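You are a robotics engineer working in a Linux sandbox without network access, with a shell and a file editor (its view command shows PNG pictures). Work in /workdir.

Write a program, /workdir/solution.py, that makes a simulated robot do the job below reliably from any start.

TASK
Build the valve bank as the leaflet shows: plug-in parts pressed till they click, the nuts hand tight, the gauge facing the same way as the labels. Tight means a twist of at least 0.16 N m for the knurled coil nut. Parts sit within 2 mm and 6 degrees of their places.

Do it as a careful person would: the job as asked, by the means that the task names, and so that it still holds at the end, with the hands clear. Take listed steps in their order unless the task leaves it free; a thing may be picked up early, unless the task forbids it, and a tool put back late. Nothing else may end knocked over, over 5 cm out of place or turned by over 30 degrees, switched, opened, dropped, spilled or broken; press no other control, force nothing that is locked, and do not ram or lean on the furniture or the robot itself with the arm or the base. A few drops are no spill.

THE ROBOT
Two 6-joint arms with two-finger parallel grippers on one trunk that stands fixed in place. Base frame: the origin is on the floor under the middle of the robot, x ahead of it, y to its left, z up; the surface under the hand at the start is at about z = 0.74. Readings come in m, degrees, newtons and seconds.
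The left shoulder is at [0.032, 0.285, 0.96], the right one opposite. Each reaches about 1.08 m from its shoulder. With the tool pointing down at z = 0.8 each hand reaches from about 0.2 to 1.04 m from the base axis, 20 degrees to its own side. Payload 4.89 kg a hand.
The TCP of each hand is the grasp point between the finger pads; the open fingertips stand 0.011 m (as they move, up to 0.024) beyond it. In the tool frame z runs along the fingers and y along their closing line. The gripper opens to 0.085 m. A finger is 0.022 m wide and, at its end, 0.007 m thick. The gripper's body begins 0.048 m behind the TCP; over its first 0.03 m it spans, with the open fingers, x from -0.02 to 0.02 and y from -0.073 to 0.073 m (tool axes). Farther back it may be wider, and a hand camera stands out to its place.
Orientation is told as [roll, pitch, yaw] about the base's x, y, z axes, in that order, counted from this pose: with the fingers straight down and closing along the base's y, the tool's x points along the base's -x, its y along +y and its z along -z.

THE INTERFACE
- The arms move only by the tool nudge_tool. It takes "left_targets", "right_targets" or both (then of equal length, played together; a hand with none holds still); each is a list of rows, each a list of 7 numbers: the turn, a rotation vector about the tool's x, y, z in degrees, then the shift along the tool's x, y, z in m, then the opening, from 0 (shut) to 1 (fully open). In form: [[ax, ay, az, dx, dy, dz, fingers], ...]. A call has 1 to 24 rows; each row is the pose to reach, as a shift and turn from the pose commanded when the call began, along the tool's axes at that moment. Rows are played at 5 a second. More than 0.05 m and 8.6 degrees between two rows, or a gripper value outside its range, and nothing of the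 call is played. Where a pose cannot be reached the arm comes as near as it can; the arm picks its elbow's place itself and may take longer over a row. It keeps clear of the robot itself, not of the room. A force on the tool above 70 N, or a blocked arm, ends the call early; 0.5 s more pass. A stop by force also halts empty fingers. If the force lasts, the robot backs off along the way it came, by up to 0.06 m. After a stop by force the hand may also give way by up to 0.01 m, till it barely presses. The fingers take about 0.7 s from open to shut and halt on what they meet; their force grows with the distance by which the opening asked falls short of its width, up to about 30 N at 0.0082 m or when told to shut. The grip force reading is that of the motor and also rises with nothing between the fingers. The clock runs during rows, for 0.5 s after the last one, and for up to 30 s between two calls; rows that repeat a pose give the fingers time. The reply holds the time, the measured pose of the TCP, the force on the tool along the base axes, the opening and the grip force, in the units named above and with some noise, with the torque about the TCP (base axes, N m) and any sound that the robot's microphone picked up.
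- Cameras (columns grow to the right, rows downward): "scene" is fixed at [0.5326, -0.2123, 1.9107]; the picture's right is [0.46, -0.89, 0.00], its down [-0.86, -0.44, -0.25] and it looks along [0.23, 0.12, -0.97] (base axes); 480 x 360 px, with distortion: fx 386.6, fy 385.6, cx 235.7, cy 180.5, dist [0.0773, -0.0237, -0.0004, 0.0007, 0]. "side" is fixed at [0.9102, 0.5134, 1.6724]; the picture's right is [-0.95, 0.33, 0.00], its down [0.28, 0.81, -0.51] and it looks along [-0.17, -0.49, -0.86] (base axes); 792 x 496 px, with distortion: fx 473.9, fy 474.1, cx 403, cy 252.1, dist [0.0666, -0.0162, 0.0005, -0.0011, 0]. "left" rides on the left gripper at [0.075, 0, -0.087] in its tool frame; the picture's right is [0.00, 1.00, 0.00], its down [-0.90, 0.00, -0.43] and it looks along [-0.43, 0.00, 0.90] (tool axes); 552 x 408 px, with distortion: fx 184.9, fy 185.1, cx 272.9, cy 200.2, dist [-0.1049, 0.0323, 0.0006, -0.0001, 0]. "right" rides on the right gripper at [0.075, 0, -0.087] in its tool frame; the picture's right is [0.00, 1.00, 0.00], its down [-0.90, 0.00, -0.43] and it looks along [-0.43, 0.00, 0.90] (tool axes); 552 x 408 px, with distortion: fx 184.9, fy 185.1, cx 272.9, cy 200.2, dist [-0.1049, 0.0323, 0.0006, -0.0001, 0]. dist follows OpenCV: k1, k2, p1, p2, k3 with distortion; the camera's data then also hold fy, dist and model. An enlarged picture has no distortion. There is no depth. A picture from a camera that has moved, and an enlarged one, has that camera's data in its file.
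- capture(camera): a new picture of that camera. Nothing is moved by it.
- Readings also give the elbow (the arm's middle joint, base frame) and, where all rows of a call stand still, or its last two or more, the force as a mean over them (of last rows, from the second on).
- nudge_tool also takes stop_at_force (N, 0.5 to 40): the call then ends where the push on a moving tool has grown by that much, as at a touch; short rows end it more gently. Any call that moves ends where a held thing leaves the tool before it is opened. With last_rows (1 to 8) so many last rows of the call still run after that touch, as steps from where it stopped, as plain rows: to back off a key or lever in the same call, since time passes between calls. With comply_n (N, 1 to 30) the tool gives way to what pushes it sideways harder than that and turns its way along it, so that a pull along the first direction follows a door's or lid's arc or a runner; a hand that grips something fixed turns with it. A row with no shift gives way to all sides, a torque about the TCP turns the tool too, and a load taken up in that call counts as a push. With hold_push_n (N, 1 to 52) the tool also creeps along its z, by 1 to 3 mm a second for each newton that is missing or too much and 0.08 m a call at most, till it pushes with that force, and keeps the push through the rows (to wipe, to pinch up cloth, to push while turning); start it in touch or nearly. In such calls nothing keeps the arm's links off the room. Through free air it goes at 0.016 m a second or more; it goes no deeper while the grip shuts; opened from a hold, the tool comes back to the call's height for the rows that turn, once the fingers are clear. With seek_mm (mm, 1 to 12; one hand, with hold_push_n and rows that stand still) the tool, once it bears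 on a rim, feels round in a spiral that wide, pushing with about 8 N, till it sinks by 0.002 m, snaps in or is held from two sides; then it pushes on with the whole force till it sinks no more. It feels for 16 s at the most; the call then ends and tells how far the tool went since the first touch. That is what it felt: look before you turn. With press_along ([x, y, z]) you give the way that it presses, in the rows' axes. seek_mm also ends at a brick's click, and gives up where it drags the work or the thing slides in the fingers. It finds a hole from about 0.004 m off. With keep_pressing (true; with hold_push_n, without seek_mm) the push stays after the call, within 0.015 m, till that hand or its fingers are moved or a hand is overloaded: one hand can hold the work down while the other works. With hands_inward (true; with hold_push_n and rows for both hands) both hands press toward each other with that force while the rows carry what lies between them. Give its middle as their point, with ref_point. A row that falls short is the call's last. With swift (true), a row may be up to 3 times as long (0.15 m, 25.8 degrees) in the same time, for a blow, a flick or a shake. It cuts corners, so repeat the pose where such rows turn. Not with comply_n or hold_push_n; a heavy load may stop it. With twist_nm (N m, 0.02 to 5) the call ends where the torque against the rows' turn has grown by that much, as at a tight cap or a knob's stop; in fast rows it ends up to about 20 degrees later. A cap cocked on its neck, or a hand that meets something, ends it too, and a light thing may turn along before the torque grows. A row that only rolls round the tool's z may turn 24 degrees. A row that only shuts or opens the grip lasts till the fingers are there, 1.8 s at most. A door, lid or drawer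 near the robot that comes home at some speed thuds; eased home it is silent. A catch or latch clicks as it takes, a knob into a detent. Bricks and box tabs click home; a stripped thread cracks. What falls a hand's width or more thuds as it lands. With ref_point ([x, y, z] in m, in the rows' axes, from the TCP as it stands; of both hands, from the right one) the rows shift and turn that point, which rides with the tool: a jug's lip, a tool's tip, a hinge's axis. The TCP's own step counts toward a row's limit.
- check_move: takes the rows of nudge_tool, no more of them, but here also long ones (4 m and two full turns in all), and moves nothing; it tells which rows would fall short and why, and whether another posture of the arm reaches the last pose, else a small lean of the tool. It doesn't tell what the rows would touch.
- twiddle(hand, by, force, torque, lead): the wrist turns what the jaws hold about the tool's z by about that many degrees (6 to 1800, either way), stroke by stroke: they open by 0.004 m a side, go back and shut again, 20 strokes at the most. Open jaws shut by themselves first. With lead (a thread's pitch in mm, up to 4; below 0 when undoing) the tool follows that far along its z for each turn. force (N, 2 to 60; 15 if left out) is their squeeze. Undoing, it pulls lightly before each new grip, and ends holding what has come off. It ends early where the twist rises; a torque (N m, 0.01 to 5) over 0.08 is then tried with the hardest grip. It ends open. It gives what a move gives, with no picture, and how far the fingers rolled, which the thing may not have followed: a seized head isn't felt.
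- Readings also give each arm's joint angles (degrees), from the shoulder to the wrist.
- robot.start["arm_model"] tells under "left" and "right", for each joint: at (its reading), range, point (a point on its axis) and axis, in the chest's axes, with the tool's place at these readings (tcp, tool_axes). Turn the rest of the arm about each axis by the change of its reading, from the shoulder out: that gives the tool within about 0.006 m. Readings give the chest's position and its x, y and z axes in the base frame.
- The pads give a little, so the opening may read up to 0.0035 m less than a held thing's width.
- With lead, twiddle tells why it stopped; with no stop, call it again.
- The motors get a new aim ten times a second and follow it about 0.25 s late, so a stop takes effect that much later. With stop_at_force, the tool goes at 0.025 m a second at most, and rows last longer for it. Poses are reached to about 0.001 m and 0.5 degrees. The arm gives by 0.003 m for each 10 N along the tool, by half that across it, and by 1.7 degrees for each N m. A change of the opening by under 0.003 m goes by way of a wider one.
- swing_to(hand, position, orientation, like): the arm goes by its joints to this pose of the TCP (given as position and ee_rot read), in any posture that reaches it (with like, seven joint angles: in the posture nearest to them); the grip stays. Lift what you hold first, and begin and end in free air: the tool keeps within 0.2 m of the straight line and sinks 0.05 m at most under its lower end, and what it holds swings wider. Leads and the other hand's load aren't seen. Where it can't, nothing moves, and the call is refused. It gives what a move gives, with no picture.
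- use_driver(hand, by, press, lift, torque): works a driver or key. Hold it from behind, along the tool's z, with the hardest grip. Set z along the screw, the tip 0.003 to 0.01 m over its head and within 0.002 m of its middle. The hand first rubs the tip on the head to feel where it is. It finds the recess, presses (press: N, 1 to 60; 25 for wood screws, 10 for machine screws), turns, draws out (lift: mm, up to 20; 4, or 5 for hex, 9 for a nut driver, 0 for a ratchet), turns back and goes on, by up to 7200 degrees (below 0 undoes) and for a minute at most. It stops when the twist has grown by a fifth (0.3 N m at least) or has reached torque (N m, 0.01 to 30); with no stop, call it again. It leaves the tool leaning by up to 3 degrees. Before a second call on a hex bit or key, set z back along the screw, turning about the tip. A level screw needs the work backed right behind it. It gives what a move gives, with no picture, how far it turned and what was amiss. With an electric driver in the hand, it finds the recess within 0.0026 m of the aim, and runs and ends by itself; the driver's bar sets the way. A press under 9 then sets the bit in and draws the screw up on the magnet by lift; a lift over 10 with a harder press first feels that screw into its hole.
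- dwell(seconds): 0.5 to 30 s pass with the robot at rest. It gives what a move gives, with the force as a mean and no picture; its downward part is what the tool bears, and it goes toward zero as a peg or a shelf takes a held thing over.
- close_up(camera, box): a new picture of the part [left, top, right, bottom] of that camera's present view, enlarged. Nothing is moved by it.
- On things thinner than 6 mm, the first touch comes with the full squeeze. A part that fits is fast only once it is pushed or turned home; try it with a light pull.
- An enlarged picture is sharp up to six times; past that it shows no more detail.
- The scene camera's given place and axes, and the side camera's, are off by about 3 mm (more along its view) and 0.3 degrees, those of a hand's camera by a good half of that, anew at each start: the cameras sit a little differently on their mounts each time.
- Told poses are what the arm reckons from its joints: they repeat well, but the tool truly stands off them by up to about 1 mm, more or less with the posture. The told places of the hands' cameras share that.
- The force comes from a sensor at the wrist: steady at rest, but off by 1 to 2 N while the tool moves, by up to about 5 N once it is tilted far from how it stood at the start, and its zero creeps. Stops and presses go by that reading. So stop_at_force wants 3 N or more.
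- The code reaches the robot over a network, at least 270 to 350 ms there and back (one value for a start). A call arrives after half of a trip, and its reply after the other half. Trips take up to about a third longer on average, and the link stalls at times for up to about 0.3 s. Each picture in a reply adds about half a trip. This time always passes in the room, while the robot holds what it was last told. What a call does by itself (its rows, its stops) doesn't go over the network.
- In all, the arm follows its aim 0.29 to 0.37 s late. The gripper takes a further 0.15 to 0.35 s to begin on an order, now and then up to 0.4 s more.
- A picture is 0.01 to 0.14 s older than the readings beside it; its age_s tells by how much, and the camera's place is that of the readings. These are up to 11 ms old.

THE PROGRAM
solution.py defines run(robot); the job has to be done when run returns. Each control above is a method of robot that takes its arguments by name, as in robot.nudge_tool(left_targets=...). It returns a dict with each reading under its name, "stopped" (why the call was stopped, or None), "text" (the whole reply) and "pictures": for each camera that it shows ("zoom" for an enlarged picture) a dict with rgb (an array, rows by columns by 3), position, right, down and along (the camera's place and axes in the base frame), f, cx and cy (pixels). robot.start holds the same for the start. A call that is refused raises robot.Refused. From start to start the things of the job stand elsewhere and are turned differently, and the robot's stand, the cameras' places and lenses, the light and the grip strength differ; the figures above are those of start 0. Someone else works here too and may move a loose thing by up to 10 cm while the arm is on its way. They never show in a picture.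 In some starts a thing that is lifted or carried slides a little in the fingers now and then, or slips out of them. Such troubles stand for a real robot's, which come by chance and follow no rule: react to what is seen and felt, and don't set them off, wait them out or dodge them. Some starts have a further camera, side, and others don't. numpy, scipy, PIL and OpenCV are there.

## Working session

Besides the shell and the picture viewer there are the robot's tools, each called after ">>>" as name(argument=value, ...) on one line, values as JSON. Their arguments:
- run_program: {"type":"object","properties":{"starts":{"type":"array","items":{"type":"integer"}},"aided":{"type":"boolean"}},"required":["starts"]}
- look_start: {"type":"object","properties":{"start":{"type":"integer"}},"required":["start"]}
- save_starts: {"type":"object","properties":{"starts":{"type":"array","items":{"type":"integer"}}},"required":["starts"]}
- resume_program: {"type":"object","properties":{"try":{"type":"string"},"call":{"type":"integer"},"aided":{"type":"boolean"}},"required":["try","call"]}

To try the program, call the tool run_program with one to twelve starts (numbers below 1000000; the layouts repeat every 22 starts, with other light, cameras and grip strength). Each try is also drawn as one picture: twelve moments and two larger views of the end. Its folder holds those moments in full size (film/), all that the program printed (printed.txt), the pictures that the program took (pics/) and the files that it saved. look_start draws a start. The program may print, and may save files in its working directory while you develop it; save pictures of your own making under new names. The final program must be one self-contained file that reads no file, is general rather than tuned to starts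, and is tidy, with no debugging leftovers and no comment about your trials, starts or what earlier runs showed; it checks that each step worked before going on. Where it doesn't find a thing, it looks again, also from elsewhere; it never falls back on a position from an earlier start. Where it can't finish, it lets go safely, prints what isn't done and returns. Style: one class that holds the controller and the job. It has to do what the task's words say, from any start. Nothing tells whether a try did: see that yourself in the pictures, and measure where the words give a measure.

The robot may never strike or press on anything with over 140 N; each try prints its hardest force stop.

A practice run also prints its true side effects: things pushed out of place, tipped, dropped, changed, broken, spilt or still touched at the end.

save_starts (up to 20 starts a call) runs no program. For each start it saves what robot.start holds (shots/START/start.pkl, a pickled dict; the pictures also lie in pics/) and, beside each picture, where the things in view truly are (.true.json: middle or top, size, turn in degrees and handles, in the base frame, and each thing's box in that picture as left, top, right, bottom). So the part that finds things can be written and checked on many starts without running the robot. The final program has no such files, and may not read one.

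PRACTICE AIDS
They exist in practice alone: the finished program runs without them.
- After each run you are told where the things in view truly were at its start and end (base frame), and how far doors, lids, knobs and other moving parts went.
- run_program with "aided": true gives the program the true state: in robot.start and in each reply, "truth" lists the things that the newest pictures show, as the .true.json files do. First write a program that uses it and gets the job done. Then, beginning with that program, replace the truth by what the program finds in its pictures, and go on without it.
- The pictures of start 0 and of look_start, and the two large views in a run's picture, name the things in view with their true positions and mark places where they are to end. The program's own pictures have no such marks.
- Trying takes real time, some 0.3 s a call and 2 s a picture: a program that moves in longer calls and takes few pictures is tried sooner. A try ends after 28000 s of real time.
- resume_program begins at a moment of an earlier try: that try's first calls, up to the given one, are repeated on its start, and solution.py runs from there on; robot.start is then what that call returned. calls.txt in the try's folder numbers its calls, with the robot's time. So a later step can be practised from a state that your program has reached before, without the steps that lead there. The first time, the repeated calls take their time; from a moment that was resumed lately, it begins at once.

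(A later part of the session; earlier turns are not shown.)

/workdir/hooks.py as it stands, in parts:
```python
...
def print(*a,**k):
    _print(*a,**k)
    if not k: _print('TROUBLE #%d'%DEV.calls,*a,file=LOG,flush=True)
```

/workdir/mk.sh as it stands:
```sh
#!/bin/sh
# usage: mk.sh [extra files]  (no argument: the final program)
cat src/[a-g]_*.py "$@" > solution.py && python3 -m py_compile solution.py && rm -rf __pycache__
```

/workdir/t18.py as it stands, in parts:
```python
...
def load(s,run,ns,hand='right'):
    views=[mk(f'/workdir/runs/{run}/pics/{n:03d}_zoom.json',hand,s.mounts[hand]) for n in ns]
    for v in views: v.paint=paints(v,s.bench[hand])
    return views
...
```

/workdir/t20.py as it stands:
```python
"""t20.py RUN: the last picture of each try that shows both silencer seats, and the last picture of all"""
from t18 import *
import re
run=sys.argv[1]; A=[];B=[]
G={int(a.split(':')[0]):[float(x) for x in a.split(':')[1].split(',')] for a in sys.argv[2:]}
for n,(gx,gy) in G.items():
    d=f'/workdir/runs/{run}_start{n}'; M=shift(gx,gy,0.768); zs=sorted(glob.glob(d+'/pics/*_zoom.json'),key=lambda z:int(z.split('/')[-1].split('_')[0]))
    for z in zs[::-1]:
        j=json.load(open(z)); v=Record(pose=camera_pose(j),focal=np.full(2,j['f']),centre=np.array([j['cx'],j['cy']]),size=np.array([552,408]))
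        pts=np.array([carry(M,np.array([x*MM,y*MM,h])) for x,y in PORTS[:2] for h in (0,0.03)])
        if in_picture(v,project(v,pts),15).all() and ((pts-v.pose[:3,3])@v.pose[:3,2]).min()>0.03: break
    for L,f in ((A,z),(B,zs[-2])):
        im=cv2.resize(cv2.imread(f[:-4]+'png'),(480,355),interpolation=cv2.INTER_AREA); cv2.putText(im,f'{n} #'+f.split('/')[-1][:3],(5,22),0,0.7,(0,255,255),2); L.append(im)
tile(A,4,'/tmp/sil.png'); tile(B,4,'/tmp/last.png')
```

```bash
cd /workdir; ./mk.sh; cut -c1-190 runs/042_start157/log.txt | grep -v "fingers<stroke" | head -150
```

```text
  #1 623s travel<screw_down<secure r [900.6 -33.3 879.9] [ -0.3 -19.8  94. ] F [ 0.6  1.3 -0.4] Tz 0.04 gap 36.5 0.0  
    fit#2 manifold 0.85 [ 899.1 -120.4  767.3] d [-0.6 -0.6 -0.7] [-0.  -0.   0.1]
    fit#2 manifold 0.85 [ 899.1 -120.5  767.4] d [ 0.4  0.3 -0.6] [-0.  -0.   0.1]
  #3 626s lower<screw_down<secure r [899.1 -34.1 855.7] [  0.3 -19.9  93.8] F [1.  1.2 0.7] Tz 0.08 gap 36.5 0.0  
  #5 632s stroke<screw_down<secure r [898.3 -32.8 855.2] [  0.6 -19.9 -34.2] F [-1.9 -1.4  2.2] Tz 0.19 gap 25.8 22.5  
    twist 0.192
    twist 0.225
  #7 638s stroke<screw_down<secure r [899.9 -33.8 855.4] [  0.2 -20.2  93.6] F [ 0.6  0.9 -0.3] Tz 0.05 gap 35.7 0.1  
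  #9 643s stroke<screw_down<secure r [899.1 -32.7 856. ] [  0.  -20.3 -34. ] F [-2.2 -1.9  0.7] Tz 0.21 gap 25.5 23.1  
    twist 0.212
    twist 0.182
  #11 649s stroke<screw_down<secure r [898.8 -34.1 855.5] [ -0.1 -20.4  93.9] F [ 0.3  0.7 -0.1] Tz 0.04 gap 36.1 0.0  
  #13 655s stroke<screw_down<secure r [898.9 -33.6 854.9] [  0.3 -19.8 -17.8] F [-3.1 -1.9  0.9] Tz 0.17 gap 25.8 22.6  stopped in row 15 (right hand): the torque grew by the amount asked; t
  #14 657s stroke<screw_down<secure r [898.9 -33.1 854.9] [  0.1 -20.  -33.8] F [-2.2 -1.4  0.3] Tz 0.23 gap 25.8 22.8  
    twist 0.231
    twist 0.173
  #16 662s stroke<screw_down<secure r [898.3 -33.4 855.6] [ -0.4 -20.4  93.8] F [ 0.6  1.3 -0.1] Tz 0.04 gap 35.7 0.0  
  #17 663s move<settle<stroke r [900.  -33.8 855.5] [  0.3 -19.9  94. ] F [-0.2  1.3 -0.3] Tz 0.01 gap 35.7 0.0  
  #19 670s stroke<screw_down<secure r [898.6 -32.1 855.1] [ -0.2 -20.1 -34.3] F [-6.  -2.7  0.1] Tz 0.21 gap 25.8 22.9  
    twist 0.218
    twist 0.173
  #21 675s stroke<screw_down<secure r [899.4 -33.8 856.3] [  0.1 -19.9  93.9] F [ 0.5  0.5 -0.4] Tz 0.03 gap 36.1 0.0  
  #23 682s stroke<screw_down<secure r [898.8 -33.2 855.5] [  0.3 -20.2 -34.2] F [ 1.4 -1.4  3. ] Tz 0.2 gap 25.8 23.2  
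    twist 0.202
    twist 0.192
  #25 688s stroke<screw_down<secure r [898.5 -33.4 855.5] [  0.3 -20.2  93.8] F [ 0.7  1.4 -0.1] Tz 0.04 gap 36.5 0.2  
  #26 690s move<settle<stroke r [900.  -34.1 855.1] [  0.  -19.6  93.9] F [ 0.3  0.7 -0.1] Tz 0.02 gap 36.5 0.1  
  #27 691s move<settle<stroke r [899.9 -34.2 856.2] [ -0.1 -20.1  93.9] F [ 0.4  1.  -0.6] Tz 0.04 gap 36.5 0.1  
  #29 696s stroke<screw_down<secure r [898.8 -33.2 855.5] [  0.3 -19.9 -34.5] F [-1.9 -0.5  0.1] Tz 0.2 gap 25.8 22.8  
    twist 0.200
    twist 0.192
  #31 702s stroke<screw_down<secure r [898.4 -33.5 855.5] [ -0.1 -20.4  94. ] F [ 0.1  1.1 -0.2] Tz 0.02 gap 36.1 0.0  
  #32 704s move<settle<stroke r [899.9 -34.  855.8] [  0.  -19.9  93.8] F [ 0.5  1.  -0.2] Tz 0.03 gap 36.1 0.0  
  #34 710s stroke<screw_down<secure r [899.  -33.  855.1] [ -0.1 -19.8 -34.1] F [-2.1  1.2  0.2] Tz 0.2 gap 25.8 23.0  
    twist 0.198
    twist 0.169
  #36 716s stroke<screw_down<secure r [899.  -33.6 856. ] [ -0.2 -20.1  94. ] F [ 0.1  1.  -0.7] Tz 0.02 gap 36.1 0.1  
  #38 723s stroke<screw_down<secure r [899.2 -33.3 855.5] [  0.1 -20.3 -33.9] F [-1.  -2.2  0.4] Tz 0.19 gap 25.8 22.4  stopped in row 16 (right hand): the torque grew by the amount asked; t
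  #39 724s stroke<screw_down<secure r [899.2 -33.2 855.5] [  0.1 -20.3 -33.8] F [-1.8 -2.4  0.1] Tz 0.18 gap 25.8 23.0  
    twist 0.181
    twist 0.182
  #41 730s stroke<screw_down<secure r [899.  -33.4 856.1] [ -0.2 -19.8  93.8] F [0.2 1.3 0.6] Tz 0.02 gap 36.1 0.0  
  #43 736s stroke<screw_down<secure r [898.8 -33.7 855.5] [  0.7 -20.3 -34.3] F [ 1.8 -1.1  2.4] Tz 0.22 gap 25.8 22.3  
    twist 0.223
    twist 0.181
  #45 742s stroke<screw_down<secure r [898.8 -33.5 855.4] [  0.6 -19.7  93.5] F [0.6 1.1 0. ] Tz 0.03 gap 36.1 0.1  
  #47 748s stroke<screw_down<secure r [898.5 -32.8 855.3] [  0.3 -20.  -34.1] F [-2.1 -0.3  0.3] Tz 0.17 gap 25.8 22.8  
    twist 0.170
    twist 0.183
  #49 754s stroke<screw_down<secure r [898.6 -33.9 855.1] [  0.  -20.3  93.8] F [ 0.7  1.1 -0.5] Tz 0.05 gap 36.1 0.0  
  #50 755s move<settle<stroke r [899.7 -34.  855.9] [  0.1 -19.8  93.6] F [ 0.7  0.8 -0.4] Tz 0.04 gap 36.1 0.0  
  #52 761s stroke<screw_down<secure r [898.7 -33.4 855.5] [  0.3 -19.8 -34.1] F [-3.  -0.4  0.3] Tz 0.19 gap 25.8 23.0  
    twist 0.189
    twist 0.213
  #54 767s stroke<screw_down<secure r [899.4 -34.  855.7] [ -0.3 -19.9  93.9] F [ 0.2  1.1 -0.6] Tz 0.02 gap 36.5 0.0  
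  #56 773s stroke<screw_down<secure r [899.2 -33.1 855.4] [  0.  -19.8 -33.8] F [-1.8 -2.7  0.3] Tz 0.19 gap 25.8 22.4  
    twist 0.192
    twist 0.161
  #58 779s stroke<screw_down<secure r [898.9 -33.7 856.7] [  0.  -19.9  93.8] F [0.6 1.3 0. ] Tz 0.04 gap 36.1 0.0  
  #59 780s move<settle<stroke r [899.9 -33.7 854.8] [  0.1 -19.9  93.6] F [0.4 1.9 0. ] Tz 0.02 gap 36.1 0.0  
  #60 781s move<settle<stroke r [900.1 -33.7 855.8] [  0.1 -19.9  94.1] F [0.7 1.7 0.3] Tz 0.05 gap 36.1 0.0  
  #61 782s move<settle<stroke r [898.2 -35.  856.1] [ -0.4 -20.3  93.8] F [0.4 1.3 0.3] Tz 0.03 gap 36.1 0.0  
  #63 789s stroke<screw_down<secure r [898.2 -32.7 855.7] [  0.1 -20.1 -34.1] F [-0.7 -1.   3.3] Tz 0.19 gap 25.8 22.4  
    twist 0.192
    twist 0.154
  #65 795s stroke<screw_down<secure r [898.8 -33.8 856.1] [ -0.3 -19.7  94. ] F [-0.1  0.9  0.3] Tz 0.01 gap 36.1 0.0  
  #67 801s stroke<screw_down<secure r [898.9 -33.3 855.4] [  0.2 -20.  -34.3] F [-1.5 -0.3  3.1] Tz 0.17 gap 25.8 22.5  
    twist 0.170
    twist 0.193
  #69 807s stroke<screw_down<secure r [899.6 -33.5 856.3] [  0.  -19.8  94.1] F [0.4 0.8 0.4] Tz 0.03 gap 36.1 0.0  
  #71 813s stroke<screw_down<secure r [899.3 -33.7 855.6] [  0.1 -19.7 -34.3] F [-1.8 -0.5  0.1] Tz 0.2 gap 25.8 22.4  
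    twist 0.199
    twist 0.169
  #73 818s stroke<screw_down<secure r [899.6 -33.7 855.1] [ -0.2 -20.1  94.1] F [ 0.3  0.9 -0.2] Tz 0.02 gap 36.1 0.0  
  #75 825s stroke<screw_down<secure r [899.  -33.1 854.9] [  0.  -20.3 -30.8] F [-2.3 -2.7  0.6] Tz 0.13 gap 25.8 22.4  stopped in row 16 (right hand): the torque grew by the amount asked; t
  #76 826s stroke<screw_down<secure r [899.  -33.2 854.9] [  0.1 -20.3 -33.9] F [ 1.3 -2.4  0.4] Tz 0.2 gap 25.8 22.9  
    twist 0.203
    twist 0.182
  #78 832s stroke<screw_down<secure r [898.6 -34.  855.6] [ -0.1 -20.   93.8] F [ 0.   1.1 -0.3] Tz 0.0 gap 36.1 0.0  
  #80 836s stroke<screw_down<secure r [899.  -33.5 855.6] [ -0.2 -20.1  50.9] F [-1.3 -0.1  0. ] Tz -0.22 gap 25.8 22.8  stopped in row 6 (right hand): the torque grew by the amount asked; t
  #81 838s stroke<screw_down<secure r [898.9 -34.  855.4] [  0.1 -20.3  22.7] F [-0.8  0.2 -0.2] Tz 0.22 gap 25.8 22.7  
    twist 0.219
    twist 0.018
  #83 842s stroke<screw_down<secure r [898.7 -33.5 856. ] [  0.4 -19.8  93.5] F [0.1 1.1 0. ] Tz 0.01 gap 36.1 0.1  
  #85 848s stroke<screw_down<secure r [899.  -33.4 855.5] [  0.1 -20.  -33.7] F [-2.3 -2.3  1. ] Tz 0.37 gap 25.8 22.9  
    twist 0.371
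    twist 0.190
  #87 854s stroke<screw_down<secure r [899.2 -33.4 855.1] [  0.1 -19.8  93.9] F [-0.1  1.1  0. ] Tz 0.01 gap 36.1 0.1  
  #88 855s move<settle<stroke r [899.5 -34.3 856.3] [  0.  -19.8  93.9] F [ 0.2  1.3 -0.5] Tz 0.02 gap 36.1 0.0  
  #90 861s stroke<screw_down<secure r [898.6 -32.8 856. ] [ -0.3 -20.2 -33.7] F [-2.2 -2.6  2.6] Tz 0.42 gap 25.8 23.1  
    twist 0.424
    twist 0.204
  #92 867s stroke<screw_down<secure r [899.6 -34.  856.5] [  0.  -20.1  93.7] F [-0.3  1.  -0.4] Tz -0.01 gap 36.1 0.0  
  #94 872s stroke<screw_down<secure r [898.5 -33.  855.2] [  0.  -20.1 -33.8] F [-1.7 -1.8  0.7] Tz 0.37 gap 25.8 22.4  
    twist 0.372
    twist 0.193
  #96 878s stroke<screw_down<secure r [898.8 -33.5 856.1] [  0.  -20.1  94.3] F [-0.2  1.  -0.9] Tz -0.01 gap 36.1 0.1  
  #98 884s stroke<screw_down<secure r [899.8 -33.5 855.4] [ -0.1 -20.3 -34.1] F [-0.5 -3.1  0.7] Tz 0.41 gap 25.8 22.3  
    twist 0.410
    twist 0.220
  #100 890s stroke<screw_down<secure r [898.4 -34.1 855.7] [ -0.1 -20.2  93.9] F [ 0.2  1.5 -0.4] Tz 0.01 gap 36.1 0.2  
  #101 891s move<settle<stroke r [899.3 -34.5 856. ] [ -0.1 -20.2  93.9] F [ 0.2  0.8 -0.7] Tz 0.02 gap 36.1 0.0  
  #103 897s stroke<screw_down<secure r [899.2 -33.2 855.7] [  0.  -20.1 -33.8] F [-1.5 -2.   0.9] Tz 0.39 gap 25.8 23.3  
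    twist 0.391
    twist 0.181
  #105 903s stroke<screw_down<secure r [899.2 -34.  856.2] [ -0.1 -19.9  94.1] F [0.1 0.5 0.1] Tz 0.01 gap 36.1 0.0  
  #106 904s rise<screw_down<secure r [899.5 -34.  900.3] [ -0.2 -19.8  94.1] F [ 0.3  1.3 -0.6] Tz 0.03 gap 36.1 0.0  
    fit#107 manifold 0.88 [ 899.2 -120.4  767.6] d [-0.5 -0.7 -0.4] [-0.  -0.   0.1]
    fit#107 manifold 0.89 [ 899.2 -120.5  767.6] d [ 0.5  0.3 -0.4] [-0.  -0.   0.1]
    fit#108 nut 0.85 [899.3 -33.3 826.6] d [-0.1  0.1 -0. ] [-0.3 -0.   0. ]
HEIGHT nut -0.0 due 0
WITHDRAW
  #109 911s travel<run r [ 450.  -580.2 1050.2] [0.2 0.2 0.1] F [-0.9 -0.2  0.1] Tz 0.02 gap 36.1 0.1  
```

```bash
cd /workdir; ./mk.sh; md5sum solution.py; rm -rf old/src_043; cp -r src old/src_043; diff -r old/src_041 src; awk 'length>120' solution.py | wc -l; grep -n "open(\|pickle\|import " solution.py; python3 -m pyflakes solution.py 2>&1 | head
```

```text
a833712d05bf9edd963e01f2f628f497  solution.py
diff -r old/src_041/g_job.py src/g_job.py
513,516c513,516
<                     for _ in range(int(np.ceil(600 / sweep))):
<                         self.stroke(seat, poses, gap)
<                 self.rise()
<                 return True
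---
>                     twists = [self.stroke(seat, poses, gap)[0] for _ in range(int(np.ceil(600 / sweep)))]
>                 if np.median(twists[-3:]) > 0.6 * TIGHT:
>                     self.rise()
>                     return True
0
5:import re
6:from collections import Counter
7:from contextlib import suppress
8:from functools import lru_cache, partial
9:from itertools import product
10:from types import SimpleNamespace as Record
12:import cv2
13:import numpy as np
14:from scipy.spatial import ConvexHull
15:from scipy.spatial.transform import Rotation
python3.13: No module named pyflakes
```

>>> run_program(starts=[159,160,161,162,163,164,165,166,167,168,169,170])

```text
start 159: the program ran to its end; ended at 1490 s after 677 calls; force stops 0; side effects: none; picture: runs/043_start159/film.png
truly, at the start (base frame, m): valve gasket middle [0.708, 0.017, 0.758], turned -89.0 degrees; valve gasket middle [0.709, -0.039, 0.758], turned -89.0 degrees; valve gasket middle [0.71, -0.095, 0.758], turned -89.0 degrees; valve gasket middle [0.712, -0.151, 0.758], turned -89.0 degrees; solenoid coil middle [0.963, 0.126, 0.755], turned 32.0 degrees; solenoid coil middle [0.632, 0.369, 0.755], turned -40.0 degrees; solenoid coil middle [0.628, 0.059, 0.755], turned 80.0 degrees; plug-in valve middle [0.714, 0.365, 0.773], turned -60.0 degrees; plug-in valve middle [0.902, 0.403, 0.773], turned -26.0 degrees; plug-in valve middle [0.834, 0.246, 0.773], turned 161.0 degrees; knurled coil nut middle [0.731, 0.122, 0.746], turned -30.0 degrees; knurled coil nut middle [0.785, 0.171, 0.746], turned -67.0 degrees; knurled coil nut middle [0.942, 0.186, 0.746], turned -161.0 degrees; blanking block middle [0.693, -0.44, 0.748], turned -16.0 degrees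; manifold gauge middle [0.955, -0.254, 0.751], turned 131.0 degrees; supply coupling middle [0.768, -0.209, 0.758], turned -46.0 degrees
truly, at the end (base frame, m): valve gasket middle [0.85, -0.207, 0.77], turned -90.0 degrees; valve gasket middle [0.85, -0.149, 0.769], turned -91.0 degrees; valve gasket middle [0.85, -0.091, 0.769], turned -90.0 degrees; valve gasket middle [0.85, -0.033, 0.77], turned -90.0 degrees; solenoid coil middle [0.85, -0.149, 0.812], turned 27.0 degrees; solenoid coil middle [0.85, -0.091, 0.812], turned -85.0 degrees; solenoid coil middle [0.85, -0.033, 0.812], turned 36.0 degrees; plug-in valve middle [0.85, -0.033, 0.804], turned -91.0 degrees; plug-in valve middle [0.85, -0.091, 0.804], turned -91.0 degrees; plug-in valve middle [0.85, -0.149, 0.804], turned 89.0 degrees; knurled coil nut middle [0.85, -0.033, 0.833], turned -25.0 degrees; knurled coil nut middle [0.85, -0.091, 0.833], turned -136.0 degrees; knurled coil nut middle [0.85, -0.149, 0.833], turned -173.0 degrees; blanking block middle [0.85, -0.207, 0.779], turned 90.0 degrees; manifold gauge middle [0.871, 0.026, 0.789], turned -90.0 degrees; supply coupling middle [0.826, 0.026, 0.775], turned -90.0 degrees
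The valve bank is built.

start 160: the program ran to its end; ended at 1643 s after 749 calls; force stops 0; side effects: none; picture: runs/043_start160/film.png
truly, at the start (base frame, m): valve gasket middle [0.735, -0.072, 0.758], turned -93.0 degrees; valve gasket middle [0.733, -0.128, 0.758], turned -93.0 degrees; valve gasket middle [0.73, -0.184, 0.758], turned -93.0 degrees; valve gasket middle [0.728, -0.24, 0.758], turned -93.0 degrees; solenoid coil middle [0.824, 0.396, 0.755], turned 150.0 degrees; solenoid coil middle [0.687, 0.025, 0.755], turned -139.0 degrees; solenoid coil middle [0.657, -0.147, 0.755], turned 75.0 degrees; plug-in valve middle [0.803, 0.115, 0.773], turned 159.0 degrees; plug-in valve middle [1.018, 0.115, 0.773], turned -114.0 degrees; plug-in valve middle [0.715, 0.286, 0.773], turned -158.0 degrees; knurled coil nut middle [0.807, 0.192, 0.746], turned -25.0 degrees; knurled coil nut middle [0.776, 0.257, 0.746], turned 68.0 degrees; knurled coil nut middle [0.914, 0.319, 0.746], turned -77.0 degrees; blanking block middle [1.012, -0.192, 0.748], turned -120.0 degrees; manifold gauge middle [1.109, -0.487, 0.751], turned -26.0 degrees; supply coupling middle [1.048, -0.452, 0.758], turned -155.0 degrees
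truly, at the end (base frame, m): valve gasket middle [0.9, -0.207, 0.77], turned -90.0 degrees; valve gasket middle [0.899, -0.149, 0.77], turned -91.0 degrees; valve gasket middle [0.9, -0.092, 0.769], turned -90.0 degrees; valve gasket middle [0.899, -0.034, 0.769], turned -90.0 degrees; solenoid coil middle [0.899, -0.149, 0.812], turned 68.0 degrees; solenoid coil middle [0.899, -0.033, 0.812], turned 175.0 degrees; solenoid coil middle [0.899, -0.092, 0.812], turned 89.0 degrees; plug-in valve middle [0.9, -0.033, 0.804], turned 89.0 degrees; plug-in valve middle [0.9, -0.091, 0.804], turned -90.0 degrees; plug-in valve middle [0.9, -0.149, 0.804], turned -91.0 degrees; knurled coil nut middle [0.9, -0.033, 0.833], turned -16.0 degrees; knurled coil nut middle [0.9, -0.091, 0.833], turned 43.0 degrees; knurled coil nut middle [0.9, -0.149, 0.833], turned -80.0 degrees; blanking block middle [0.9, -0.207, 0.779], turned -90.0 degrees; manifold gauge middle [0.921, 0.026, 0.789], turned -90.0 degrees; supply coupling middle [0.876, 0.026, 0.775], turned -151.0 degrees
Step 11, coil: the coil has slipped out of the fingers
The valve bank is built.

start 161: the program ran to its end; ended at 1579 s after 704 calls; force stops 0; side effects: none; picture: runs/043_start161/film.png
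truly, at the start (base frame, m): valve gasket middle [0.657, -0.024, 0.758], turned -93.0 degrees; valve gasket middle [0.654, -0.08, 0.758], turned -93.0 degrees; valve gasket middle [0.652, -0.136, 0.758], turned -93.0 degrees; valve gasket middle [0.649, -0.192, 0.758], turned -93.0 degrees; solenoid coil middle [0.658, 0.038, 0.755], turned 179.0 degrees; solenoid coil middle [0.847, 0.235, 0.755], turned 43.0 degrees; solenoid coil middle [0.767, 0.017, 0.755], turned 171.0 degrees; plug-in valve middle [0.899, 0.132, 0.773], turned 129.0 degrees; plug-in valve middle [0.772, 0.34, 0.773], turned 102.0 degrees; plug-in valve middle [0.653, 0.212, 0.773], turned 165.0 degrees; knurled coil nut middle [0.724, 0.158, 0.746], turned 174.0 degrees; knurled coil nut middle [0.652, 0.124, 0.746], turned -74.0 degrees; knurled coil nut middle [0.732, -0.259, 0.746], turned -164.0 degrees; blanking block middle [0.742, -0.561, 0.748], turned -73.0 degrees; manifold gauge middle [0.7, -0.374, 0.751], turned 127.0 degrees; supply coupling middle [0.927, -0.217, 0.758], turned 35.0 degrees
truly, at the end (base frame, m): valve gasket middle [0.85, -0.257, 0.77], turned -90.0 degrees; valve gasket middle [0.85, -0.199, 0.769], turned -90.0 degrees; valve gasket middle [0.85, -0.141, 0.769], turned -90.0 degrees; valve gasket middle [0.85, -0.083, 0.769], turned -90.0 degrees; solenoid coil middle [0.85, -0.083, 0.812], turned 114.0 degrees; solenoid coil middle [0.849, -0.199, 0.812], turned 39.0 degrees; solenoid coil middle [0.849, -0.141, 0.812], turned -157.0 degrees; plug-in valve middle [0.85, -0.083, 0.804], turned 90.0 degrees; plug-in valve middle [0.85, -0.141, 0.804], turned 90.0 degrees; plug-in valve middle [0.85, -0.199, 0.804], turned 90.0 degrees; knurled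 coil nut middle [0.85, -0.083, 0.833], turned 137.0 degrees; knurled coil nut middle [0.85, -0.141, 0.833], turned -152.0 degrees; knurled coil nut middle [0.85, -0.199, 0.833], turned 133.0 degrees; blanking block middle [0.849, -0.257, 0.779], turned 90.0 degrees; manifold gauge middle [0.871, -0.024, 0.789], turned -90.0 degrees; supply coupling middle [0.826, -0.024, 0.775], turned 30.0 degrees
Step 10, coil: the coil isn't where it was
The valve bank is built.

start 162: the program ran to its end; ended at 1521 s after 717 calls; force stops 0; side effects: none; picture: runs/043_start162/film.png
truly, at the start (base frame, m): valve gasket middle [0.667, -0.008, 0.758], turned -91.0 degrees; valve gasket middle [0.666, -0.064, 0.758], turned -91.0 degrees; valve gasket middle [0.665, -0.12, 0.758], turned -91.0 degrees; valve gasket middle [0.664, -0.176, 0.758], turned -91.0 degrees; solenoid coil middle [0.729, 0.064, 0.755], turned 166.0 degrees; solenoid coil middle [0.669, 0.262, 0.755], turned 154.0 degrees; solenoid coil middle [0.747, 0.135, 0.755], turned -14.0 degrees; plug-in valve middle [0.639, 0.134, 0.773], turned 90.0 degrees; plug-in valve middle [1.047, 0.144, 0.773], turned -174.0 degrees; plug-in valve middle [0.827, 0.288, 0.773], turned 32.0 degrees; knurled coil nut middle [0.905, 0.256, 0.746], turned 5.0 degrees; knurled coil nut middle [0.904, 0.2, 0.746], turned 147.0 degrees; knurled coil nut middle [0.876, 0.102, 0.746], turned -48.0 degrees; blanking block middle [0.665, -0.44, 0.748], turned 175.0 degrees; manifold gauge middle [0.727, -0.316, 0.751], turned 74.0 degrees; supply coupling middle [0.731, -0.411, 0.758], turned 99.0 degrees
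truly, at the end (base frame, m): valve gasket middle [0.85, -0.207, 0.77], turned -90.0 degrees; valve gasket middle [0.85, -0.149, 0.769], turned -90.0 degrees; valve gasket middle [0.85, -0.091, 0.769], turned -91.0 degrees; valve gasket middle [0.851, -0.033, 0.769], turned -90.0 degrees; solenoid coil middle [0.85, -0.091, 0.812], turned 176.0 degrees; solenoid coil middle [0.85, -0.033, 0.812], turned 105.0 degrees; solenoid coil middle [0.85, -0.15, 0.812], turned -17.0 degrees; plug-in valve middle [0.85, -0.033, 0.804], turned 89.0 degrees; plug-in valve middle [0.85, -0.091, 0.804], turned 89.0 degrees; plug-in valve middle [0.85, -0.149, 0.804], turned 90.0 degrees; knurled coil nut middle [0.85, -0.149, 0.833], turned -7.0 degrees; knurled coil nut middle [0.85, -0.033, 0.833], turned 139.0 degrees; knurled coil nut middle [0.85, -0.091, 0.833], turned -107.0 degrees; blanking block middle [0.85, -0.207, 0.779], turned -90.0 degrees; manifold gauge middle [0.871, 0.026, 0.789], turned -90.0 degrees; supply coupling middle [0.826, 0.026, 0.775], turned 90.0 degrees
The valve bank is built.

start 163: the program ran to its end; ended at 2004 s after 860 calls; force stops 0; side effects: none; picture: runs/043_start163/film.png
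truly, at the start (base frame, m): valve gasket middle [0.707, -0.065, 0.758], turned -94.0 degrees; valve gasket middle [0.702, -0.121, 0.758], turned -94.0 degrees; valve gasket middle [0.698, -0.177, 0.758], turned -94.0 degrees; valve gasket middle [0.694, -0.233, 0.758], turned -94.0 degrees; solenoid coil middle [0.885, 0.283, 0.755], turned 39.0 degrees; solenoid coil middle [0.771, 0.363, 0.755], turned -89.0 degrees; solenoid coil middle [0.977, 0.333, 0.755], turned -162.0 degrees; plug-in valve middle [0.968, -0.065, 0.773], turned -103.0 degrees; plug-in valve middle [0.674, 0.042, 0.773], turned -80.0 degrees; plug-in valve middle [0.711, 0.113, 0.773], turned 64.0 degrees; knurled coil nut middle [0.894, 0.171, 0.746], turned -26.0 degrees; knurled coil nut middle [0.631, 0.205, 0.746], turned 74.0 degrees; knurled coil nut middle [0.949, 0.027, 0.746], turned -62.0 degrees; blanking block middle [0.62, -0.262, 0.748], turned -1.0 degrees; manifold gauge middle [0.961, -0.311, 0.751], turned 177.0 degrees; supply coupling middle [0.707, -0.294, 0.758], turned -48.0 degrees
truly, at the end (base frame, m): valve gasket middle [0.849, -0.207, 0.77], turned -90.0 degrees; valve gasket middle [0.85, -0.148, 0.77], turned -90.0 degrees; valve gasket middle [0.849, -0.091, 0.769], turned -90.0 degrees; valve gasket middle [0.849, -0.033, 0.77], turned -89.0 degrees; solenoid coil middle [0.849, -0.032, 0.812], turned 28.0 degrees; solenoid coil middle [0.85, -0.149, 0.812], turned -41.0 degrees; solenoid coil middle [0.849, -0.09, 0.812], turned 167.0 degrees; plug-in valve middle [0.85, -0.033, 0.804], turned -90.0 degrees; plug-in valve middle [0.85, -0.091, 0.804], turned -90.0 degrees; plug-in valve middle [0.85, -0.149, 0.804], turned 90.0 degrees; knurled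 coil nut middle [0.85, -0.149, 0.833], turned 69.0 degrees; knurled coil nut middle [0.85, -0.033, 0.833], turned 81.0 degrees; knurled coil nut middle [0.85, -0.091, 0.833], turned -73.0 degrees; blanking block middle [0.85, -0.207, 0.779], turned 91.0 degrees; manifold gauge middle [0.87, 0.026, 0.789], turned -90.0 degrees; supply coupling middle [0.825, 0.026, 0.776], turned -90.0 degrees
Step 11, coil: the coil has slipped out of the fingers
Step 13, nut: the nut has slipped out of the fingers
The valve bank is built.

start 164: the program ran to its end; ended at 1711 s after 791 calls; force stops 0; side effects: none; picture: runs/043_start164/film.png
truly, at the start (base frame, m): valve gasket middle [0.676, -0.21, 0.758], turned -86.0 degrees; valve gasket middle [0.68, -0.266, 0.758], turned -86.0 degrees; valve gasket middle [0.683, -0.321, 0.758], turned -86.0 degrees; valve gasket middle [0.687, -0.377, 0.758], turned -86.0 degrees; solenoid coil middle [0.767, 0.152, 0.755], turned 21.0 degrees; solenoid coil middle [0.674, 0.041, 0.755], turned -2.0 degrees; solenoid coil middle [0.704, -0.1, 0.755], turned 53.0 degrees; plug-in valve middle [0.96, 0.14, 0.773], turned -9.0 degrees; plug-in valve middle [0.989, 0.012, 0.773], turned 50.0 degrees; plug-in valve middle [0.829, 0.047, 0.773], turned 140.0 degrees; knurled coil nut middle [0.76, 0.211, 0.746], turned -96.0 degrees; knurled coil nut middle [0.637, 0.091, 0.746], turned -146.0 degrees; knurled coil nut middle [0.631, -0.013, 0.746], turned -26.0 degrees; blanking block middle [0.681, -0.527, 0.748], turned -1.0 degrees; manifold gauge middle [0.944, -0.36, 0.751], turned -128.0 degrees; supply coupling middle [0.959, -0.444, 0.758], turned -124.0 degrees
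truly, at the end (base frame, m): valve gasket middle [0.851, -0.19, 0.77], turned -90.0 degrees; valve gasket middle [0.851, -0.133, 0.769], turned -90.0 degrees; valve gasket middle [0.85, -0.249, 0.77], turned -90.0 degrees; valve gasket middle [0.851, -0.307, 0.77], turned -90.0 degrees; solenoid coil middle [0.85, -0.248, 0.812], turned 15.0 degrees; solenoid coil middle [0.851, -0.191, 0.812], turned 10.0 degrees; solenoid coil middle [0.85, -0.133, 0.812], turned 94.0 degrees; plug-in valve middle [0.851, -0.133, 0.804], turned -90.0 degrees; plug-in valve middle [0.851, -0.191, 0.804], turned 90.0 degrees; plug-in valve middle [0.85, -0.249, 0.804], turned 90.0 degrees; knurled coil nut middle [0.85, -0.249, 0.833], turned -158.0 degrees; knurled coil nut middle [0.851, -0.133, 0.833], turned -177.0 degrees; knurled coil nut middle [0.851, -0.191, 0.833], turned -103.0 degrees; blanking block middle [0.85, -0.307, 0.779], turned -90.0 degrees; manifold gauge middle [0.872, -0.074, 0.789], turned -90.0 degrees; supply coupling middle [0.827, -0.074, 0.775], turned -150.0 degrees
Step 8, blanking block: the blanking block isn't where it was
The valve bank is built.

start 165: the program ran to its end; ended at 1658 s after 750 calls; force stops 0; side effects: none; picture: runs/043_start165/film.png
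truly, at the start (base frame, m): valve gasket middle [0.757, -0.117, 0.758], turned -112.0 degrees; valve gasket middle [0.736, -0.169, 0.758], turned -112.0 degrees; valve gasket middle [0.716, -0.221, 0.758], turned -112.0 degrees; valve gasket middle [0.695, -0.273, 0.758], turned -112.0 degrees; solenoid coil middle [0.909, 0.205, 0.755], turned -53.0 degrees; solenoid coil middle [0.661, 0.24, 0.755], turned -45.0 degrees; solenoid coil middle [0.719, 0.157, 0.755], turned -137.0 degrees; plug-in valve middle [0.75, 0.26, 0.773], turned 177.0 degrees; plug-in valve middle [0.781, 0.157, 0.773], turned 11.0 degrees; plug-in valve middle [0.755, 0.356, 0.773], turned -37.0 degrees; knurled coil nut middle [0.868, 0.282, 0.746], turned -40.0 degrees; knurled coil nut middle [0.98, 0.314, 0.746], turned 5.0 degrees; knurled coil nut middle [1.008, 0.244, 0.746], turned -76.0 degrees; blanking block middle [0.842, -0.641, 0.748], turned -15.0 degrees; manifold gauge middle [0.746, -0.403, 0.751], turned 88.0 degrees; supply coupling middle [0.683, -0.449, 0.758], turned 99.0 degrees
truly, at the end (base frame, m): valve gasket middle [0.9, -0.207, 0.77], turned -90.0 degrees; valve gasket middle [0.899, -0.149, 0.77], turned -90.0 degrees; valve gasket middle [0.9, -0.091, 0.769], turned -90.0 degrees; valve gasket middle [0.899, -0.033, 0.769], turned -90.0 degrees; solenoid coil middle [0.899, -0.149, 0.812], turned -22.0 degrees; solenoid coil middle [0.899, -0.034, 0.812], turned -96.0 degrees; solenoid coil middle [0.899, -0.091, 0.812], turned -125.0 degrees; plug-in valve middle [0.899, -0.033, 0.804], turned 89.0 degrees; plug-in valve middle [0.899, -0.091, 0.804], turned -90.0 degrees; plug-in valve middle [0.899, -0.149, 0.804], turned -90.0 degrees; knurled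 coil nut middle [0.899, -0.091, 0.833], turned -17.0 degrees; knurled coil nut middle [0.899, -0.149, 0.833], turned 14.0 degrees; knurled coil nut middle [0.899, -0.033, 0.833], turned -88.0 degrees; blanking block middle [0.899, -0.207, 0.779], turned 90.0 degrees; manifold gauge middle [0.92, 0.026, 0.789], turned -90.0 degrees; supply coupling middle [0.875, 0.026, 0.776], turned 91.0 degrees
The valve bank is built.

start 166: the program ran to its end; ended at 1864 s after 818 calls; force stops 0; side effects: none; picture: runs/043_start166/film.png
truly, at the start (base frame, m): valve gasket middle [0.711, -0.101, 0.758], turned -92.0 degrees; valve gasket middle [0.709, -0.157, 0.758], turned -92.0 degrees; valve gasket middle [0.707, -0.213, 0.758], turned -92.0 degrees; valve gasket middle [0.706, -0.269, 0.758], turned -92.0 degrees; solenoid coil middle [0.647, 0.291, 0.755], turned -109.0 degrees; solenoid coil middle [0.953, -0.106, 0.755], turned 69.0 degrees; solenoid coil middle [0.67, 0.01, 0.755], turned -5.0 degrees; plug-in valve middle [0.989, 0.029, 0.773], turned 79.0 degrees; plug-in valve middle [0.767, 0.328, 0.773], turned 141.0 degrees; plug-in valve middle [1.055, 0.179, 0.773], turned -78.0 degrees; knurled coil nut middle [0.746, -0.04, 0.746], turned -83.0 degrees; knurled coil nut middle [0.63, -0.266, 0.746], turned 143.0 degrees; knurled coil nut middle [0.701, 0.097, 0.746], turned 164.0 degrees; blanking block middle [0.66, -0.539, 0.748], turned -1.0 degrees; manifold gauge middle [0.775, -0.64, 0.751], turned 77.0 degrees; supply coupling middle [0.743, -0.332, 0.758], turned -150.0 degrees
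truly, at the end (base frame, m): valve gasket middle [0.849, -0.257, 0.77], turned -90.0 degrees; valve gasket middle [0.85, -0.199, 0.77], turned -90.0 degrees; valve gasket middle [0.85, -0.142, 0.77], turned -90.0 degrees; valve gasket middle [0.85, -0.084, 0.769], turned -90.0 degrees; solenoid coil middle [0.85, -0.083, 0.812], turned -110.0 degrees; solenoid coil middle [0.849, -0.141, 0.812], turned 55.0 degrees; solenoid coil middle [0.849, -0.199, 0.812], turned -175.0 degrees; plug-in valve middle [0.85, -0.084, 0.804], turned 90.0 degrees; plug-in valve middle [0.85, -0.142, 0.804], turned 90.0 degrees; plug-in valve middle [0.85, -0.2, 0.804], turned -90.0 degrees; knurled coil nut middle [0.85, -0.142, 0.833], turned -146.0 degrees; knurled coil nut middle [0.849, -0.2, 0.833], turned 110.0 degrees; knurled coil nut middle [0.85, -0.084, 0.833], turned 129.0 degrees; blanking block middle [0.85, -0.257, 0.779], turned 90.0 degrees; manifold gauge middle [0.775, -0.64, 0.751], turned 77.0 degrees; supply coupling middle [0.743, -0.332, 0.758], turned -150.0 degrees
Step 9, coil: the coil has slipped out of the fingers
Step 14, nut: the nut isn't where it was
Step 16, silencer: the silencer has slipped out of the fingers
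Stopped: no silencer is to be seen
Not done: silencer, coupling, gauge

start 167: the program ran to its end; ended at 1465 s after 686 calls; force stops 0; side effects: none; picture: runs/043_start167/film.png
truly, at the start (base frame, m): valve gasket middle [0.721, -0.093, 0.758], turned -96.0 degrees; valve gasket middle [0.715, -0.148, 0.758], turned -96.0 degrees; valve gasket middle [0.709, -0.204, 0.758], turned -96.0 degrees; valve gasket middle [0.703, -0.26, 0.758], turned -96.0 degrees; solenoid coil middle [0.928, 0.282, 0.755], turned 99.0 degrees; solenoid coil middle [0.871, 0.089, 0.755], turned 27.0 degrees; solenoid coil middle [0.719, 0.26, 0.755], turned 12.0 degrees; plug-in valve middle [0.858, 0.191, 0.773], turned -58.0 degrees; plug-in valve middle [0.641, -0.009, 0.773], turned 177.0 degrees; plug-in valve middle [0.774, 0.103, 0.773], turned -164.0 degrees; knurled coil nut middle [0.698, 0.073, 0.746], turned 129.0 degrees; knurled coil nut middle [0.779, 0.187, 0.746], turned 178.0 degrees; knurled coil nut middle [0.615, -0.212, 0.746], turned -100.0 degrees; blanking block middle [0.747, -0.359, 0.748], turned 145.0 degrees; manifold gauge middle [0.712, -0.481, 0.751], turned 2.0 degrees; supply coupling middle [0.688, -0.617, 0.758], turned -72.0 degrees
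truly, at the end (base frame, m): valve gasket middle [0.849, -0.257, 0.77], turned -90.0 degrees; valve gasket middle [0.85, -0.199, 0.77], turned -90.0 degrees; valve gasket middle [0.85, -0.142, 0.77], turned -90.0 degrees; valve gasket middle [0.85, -0.084, 0.769], turned -91.0 degrees; solenoid coil middle [0.849, -0.199, 0.812], turned 39.0 degrees; solenoid coil middle [0.85, -0.141, 0.812], turned 86.0 degrees; solenoid coil middle [0.849, -0.083, 0.812], turned -19.0 degrees; plug-in valve middle [0.85, -0.083, 0.804], turned -91.0 degrees; plug-in valve middle [0.85, -0.141, 0.804], turned 89.0 degrees; plug-in valve middle [0.849, -0.199, 0.804], turned 89.0 degrees; knurled coil nut middle [0.849, -0.141, 0.833], turned 45.0 degrees; knurled coil nut middle [0.849, -0.199, 0.833], turned 106.0 degrees; knurled coil nut middle [0.85, -0.083, 0.833], turned -108.0 degrees; blanking block middle [0.849, -0.257, 0.779], turned -90.0 degrees; manifold gauge middle [0.871, -0.024, 0.789], turned -90.0 degrees; supply coupling middle [0.826, -0.024, 0.776], turned -90.0 degrees
Step 6, blue valve: the blue valve has slipped out of the fingers
Step 15, silencer: the silencer has slipped out of the fingers
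The valve bank is built.

start 168: the program ran to its end; ended at 1620 s after 717 calls; force stops 0; side effects: none; picture: runs/043_start168/film.png
truly, at the start (base frame, m): valve gasket middle [0.681, -0.128, 0.758], turned -88.0 degrees; valve gasket middle [0.683, -0.184, 0.758], turned -88.0 degrees; valve gasket middle [0.685, -0.24, 0.758], turned -88.0 degrees; valve gasket middle [0.687, -0.296, 0.758], turned -88.0 degrees; solenoid coil middle [0.614, 0.254, 0.755], turned 126.0 degrees; solenoid coil middle [0.691, 0.087, 0.755], turned 119.0 degrees; solenoid coil middle [0.766, -0.239, 0.755], turned -135.0 degrees; plug-in valve middle [0.762, 0.082, 0.773], turned 171.0 degrees; plug-in valve middle [0.972, -0.178, 0.773], turned 51.0 degrees; plug-in valve middle [0.861, 0.274, 0.773], turned -115.0 degrees; knurled coil nut middle [1.032, 0.207, 0.746], turned -24.0 degrees; knurled coil nut middle [0.894, 0.129, 0.746], turned 62.0 degrees; knurled coil nut middle [0.64, 0.03, 0.746], turned 53.0 degrees; blanking block middle [0.645, -0.398, 0.748], turned 156.0 degrees; manifold gauge middle [0.947, -0.318, 0.751], turned 98.0 degrees; supply coupling middle [1.03, -0.359, 0.758], turned 175.0 degrees
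truly, at the end (base frame, m): valve gasket middle [0.85, -0.257, 0.77], turned -90.0 degrees; valve gasket middle [0.849, -0.199, 0.77], turned -91.0 degrees; valve gasket middle [0.85, -0.141, 0.769], turned -90.0 degrees; valve gasket middle [0.85, -0.083, 0.769], turned -90.0 degrees; solenoid coil middle [0.85, -0.083, 0.812], turned 54.0 degrees; solenoid coil middle [0.85, -0.198, 0.812], turned 146.0 degrees; solenoid coil middle [0.85, -0.141, 0.812], turned -115.0 degrees; plug-in valve middle [0.85, -0.083, 0.804], turned 90.0 degrees; plug-in valve middle [0.85, -0.141, 0.804], turned 89.0 degrees; plug-in valve middle [0.85, -0.199, 0.804], turned -91.0 degrees; knurled coil nut middle [0.85, -0.199, 0.833], turned -55.0 degrees; knurled coil nut middle [0.85, -0.141, 0.833], turned 7.0 degrees; knurled coil nut middle [0.85, -0.083, 0.833], turned 15.0 degrees; blanking block middle [0.85, -0.257, 0.779], turned -90.0 degrees; manifold gauge middle [0.871, -0.024, 0.789], turned -90.0 degrees; supply coupling middle [0.826, -0.024, 0.776], turned 150.0 degrees
Step 11, coil: the coil has slipped out of the fingers
The valve bank is built.

start 169: the program ran to its end; ended at 1518 s after 699 calls; force stops 0; side effects: none; picture: runs/043_start169/film.png
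truly, at the start (base frame, m): valve gasket middle [0.694, -0.205, 0.758], turned -97.0 degrees; valve gasket middle [0.687, -0.261, 0.758], turned -97.0 degrees; valve gasket middle [0.68, -0.316, 0.758], turned -97.0 degrees; valve gasket middle [0.674, -0.372, 0.758], turned -97.0 degrees; solenoid coil middle [0.698, -0.024, 0.755], turned 81.0 degrees; solenoid coil middle [0.724, -0.137, 0.755], turned -51.0 degrees; solenoid coil middle [0.981, -0.13, 0.755], turned 14.0 degrees; plug-in valve middle [0.852, 0.189, 0.773], turned -50.0 degrees; plug-in valve middle [0.979, -0.005, 0.773], turned 85.0 degrees; plug-in valve middle [0.657, 0.268, 0.773], turned -44.0 degrees; knurled coil nut middle [1.004, 0.274, 0.746], turned -130.0 degrees; knurled coil nut middle [0.758, -0.038, 0.746], turned 29.0 degrees; knurled coil nut middle [0.637, 0.034, 0.746], turned -117.0 degrees; blanking block middle [0.652, -0.484, 0.748], turned 0.0 degrees; manifold gauge middle [0.995, -0.353, 0.751], turned -102.0 degrees; supply coupling middle [0.774, -0.176, 0.758], turned 163.0 degrees
truly, at the end (base frame, m): valve gasket middle [0.849, -0.257, 0.77], turned -90.0 degrees; valve gasket middle [0.85, -0.199, 0.77], turned -90.0 degrees; valve gasket middle [0.85, -0.141, 0.769], turned -90.0 degrees; valve gasket middle [0.85, -0.083, 0.769], turned -91.0 degrees; solenoid coil middle [0.849, -0.083, 0.812], turned 38.0 degrees; solenoid coil middle [0.85, -0.141, 0.812], turned -38.0 degrees; solenoid coil middle [0.85, -0.199, 0.812], turned 0.0 degrees; plug-in valve middle [0.85, -0.083, 0.804], turned -90.0 degrees; plug-in valve middle [0.85, -0.141, 0.804], turned 90.0 degrees; plug-in valve middle [0.85, -0.199, 0.804], turned -90.0 degrees; knurled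 coil nut middle [0.85, -0.199, 0.833], turned -151.0 degrees; knurled coil nut middle [0.85, -0.141, 0.833], turned -35.0 degrees; knurled coil nut middle [0.85, -0.083, 0.833], turned -143.0 degrees; blanking block middle [0.85, -0.257, 0.779], turned 90.0 degrees; manifold gauge middle [0.871, -0.024, 0.789], turned -90.0 degrees; supply coupling middle [0.826, -0.024, 0.775], turned -150.0 degrees
The valve bank is built.

start 170: the program ran to its end; ended at 1541 s after 731 calls; force stops 0; side effects: none; picture: runs/043_start170/film.png
truly, at the start (base frame, m): valve gasket middle [0.672, -0.085, 0.758], turned -73.0 degrees; valve gasket middle [0.689, -0.138, 0.758], turned -73.0 degrees; valve gasket middle [0.706, -0.192, 0.758], turned -73.0 degrees; valve gasket middle [0.722, -0.245, 0.758], turned -73.0 degrees; solenoid coil middle [0.682, 0.071, 0.755], turned 90.0 degrees; solenoid coil middle [0.632, 0.161, 0.755], turned -91.0 degrees; solenoid coil middle [0.759, 0.123, 0.755], turned 90.0 degrees; plug-in valve middle [0.752, 0.238, 0.773], turned -123.0 degrees; plug-in valve middle [0.987, 0.158, 0.773], turned 82.0 degrees; plug-in valve middle [0.971, 0.038, 0.773], turned -23.0 degrees; knurled coil nut middle [0.769, -0.016, 0.746], turned -154.0 degrees; knurled coil nut middle [1.071, 0.12, 0.746], turned 15.0 degrees; knurled coil nut middle [0.636, 0.271, 0.746], turned 157.0 degrees; blanking block middle [1.08, -0.479, 0.748], turned -67.0 degrees; manifold gauge middle [0.971, -0.368, 0.751], turned -19.0 degrees; supply coupling middle [0.946, -0.177, 0.758], turned -135.0 degrees
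truly, at the end (base frame, m): valve gasket middle [0.85, -0.083, 0.769], turned -90.0 degrees; valve gasket middle [0.849, -0.141, 0.769], turned -90.0 degrees; valve gasket middle [0.849, -0.199, 0.77], turned -90.0 degrees; valve gasket middle [0.85, -0.257, 0.77], turned -90.0 degrees; solenoid coil middle [0.849, -0.083, 0.812], turned 103.0 degrees; solenoid coil middle [0.849, -0.199, 0.812], turned -95.0 degrees; solenoid coil middle [0.849, -0.141, 0.812], turned 107.0 degrees; plug-in valve middle [0.849, -0.083, 0.804], turned -91.0 degrees; plug-in valve middle [0.849, -0.141, 0.804], turned 89.0 degrees; plug-in valve middle [0.849, -0.199, 0.804], turned -91.0 degrees; knurled coil nut middle [0.849, -0.083, 0.833], turned 171.0 degrees; knurled coil nut middle [0.849, -0.199, 0.833], turned -3.0 degrees; knurled coil nut middle [0.849, -0.141, 0.833], turned 83.0 degrees; blanking block middle [0.849, -0.257, 0.779], turned -90.0 degrees; manifold gauge middle [0.871, -0.024, 0.789], turned -90.0 degrees; supply coupling middle [0.826, -0.024, 0.775], turned -150.0 degrees
The valve bank is built.
```

```bash
cd /workdir; python3 - <<'EOF'
import json,glob,cv2,numpy as np
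r='runs/043_start166/'
zs=sorted(glob.glob(r+'pics/*_zoom.json'))
for z in zs[-46:]:
    j=json.load(open(z)); print(z.split('/')[-1][:3],j['position'],int(j['f']),end=' | ')
wide=[i for i,z in enumerate(zs) if i>len(zs)-46 and json.load(open(z))['f']<375]
sel=zs[wide[0]-3:wide[0]+6]
ims=[]
for z in sel:
    im=cv2.resize(cv2.imread(z[:-4]+'png'),(552,408)); cv2.putText(im,z.split('/')[-1][:3],(5,25),0,0.9,(0,255,255),2); ims.append(im)
cv2.imwrite('/tmp/p.png',np.vstack([np.hstack(ims[i:i+3]) for i in (0,3,6)]))
EOF
python3 t20.py 043 159:0.85,-0.12 160:0.9,-0.12 161:0.85,-0.17 162:0.85,-0.12 163:0.85,-0.12 164:0.85,-0.22 165:0.9,-0.12 166:0.85,-0.17 167:0.85,-0.17 168:0.85,-0.17 169:0.85,-0.17 170:0.85,-0.17
```

```text
772 [0.5743, 0.4199, 1.0368] 344 | 774 [0.7931, 0.4196, 1.0367] 344 | 776 [0.9128, 0.4192, 0.9878] 343 | 778 [0.9128, 0.1999, 0.9889] 344 | 780 [0.7937, 0.1997, 1.0355] 341 | 783 [0.5736, 0.1994, 1.0355] 341 | 785 [0.5745, -0.042, 1.0361] 341 | 787 [0.7427, -0.0396, 1.0226] 341 | 789 [0.8539, -0.0403, 0.9373] 344 | 795 [0.9134, -0.3004, 0.9883] 341 | 797 [0.7943, -0.3005, 1.0373] 343 | 799 [0.5737, -0.3008, 1.0361] 343 | 801 [0.5745, -0.5399, 1.0377] 343 | 803 [0.7932, -0.54, 1.0367] 343 | 805 [0.9132, -0.5405, 0.9889] 344 | 808 [0.892, -0.7406, 0.9737] 343 | 810 [0.7943, -0.7407, 1.0362] 341 | 812 [0.574, -0.7404, 1.0355] 341 | 816 [0.6689, 0.0792, 1.0655] 341 | 818 [0.8366, 0.0802, 1.0411] 343 | 822 [0.8627, 0.3382, 1.0513] 343 | 824 [0.6696, 0.3402, 1.067] 344 | 828 [0.6692, -0.4412, 1.0655] 341 | 830 [0.6693, -0.1805, 1.0668] 343 | 832 [0.8373, -0.1805, 1.0415] 343 | 834 [0.8638, -0.4402, 1.0512] 341 | 836 [0.8374, -0.6617, 1.0414] 343 | 838 [0.6698, -0.66, 1.0662] 341 | 842 [0.5731, 0.4192, 1.0363] 341 | 844 [0.7936, 0.4198, 1.0353] 341 | 846 [0.9129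, 0.4196, 0.9887] 344 | 848 [0.9131, 0.2003, 0.9888] 343 | 850 [0.7936, 0.1995, 1.0356] 340 | 852 [0.574, 0.1979, 1.0369] 344 | 854 [0.5726, -0.0402, 1.0362] 344 | 856 [0.7431, -0.0403, 1.0235] 343 | 858 [0.8541, -0.0409, 0.9368] 341 | 864 [0.9129, -0.3008, 0.9892] 341 | 866 [0.7949, -0.3005, 1.0383] 344 | 868 [0.5736, -0.301, 1.0364] 343 | 870 [0.5743, -0.5404, 1.0373] 341 | 872 [0.7943, -0.5408, 1.036] 343 | 874 [0.9129, -0.5415, 0.9898] 343 | 876 [0.8924, -0.7396, 0.9737] 343 | 878 [0.7937, -0.7403, 1.0365] 343 | 880 [0.5734, -0.7392, 1.036] 341 | 
```

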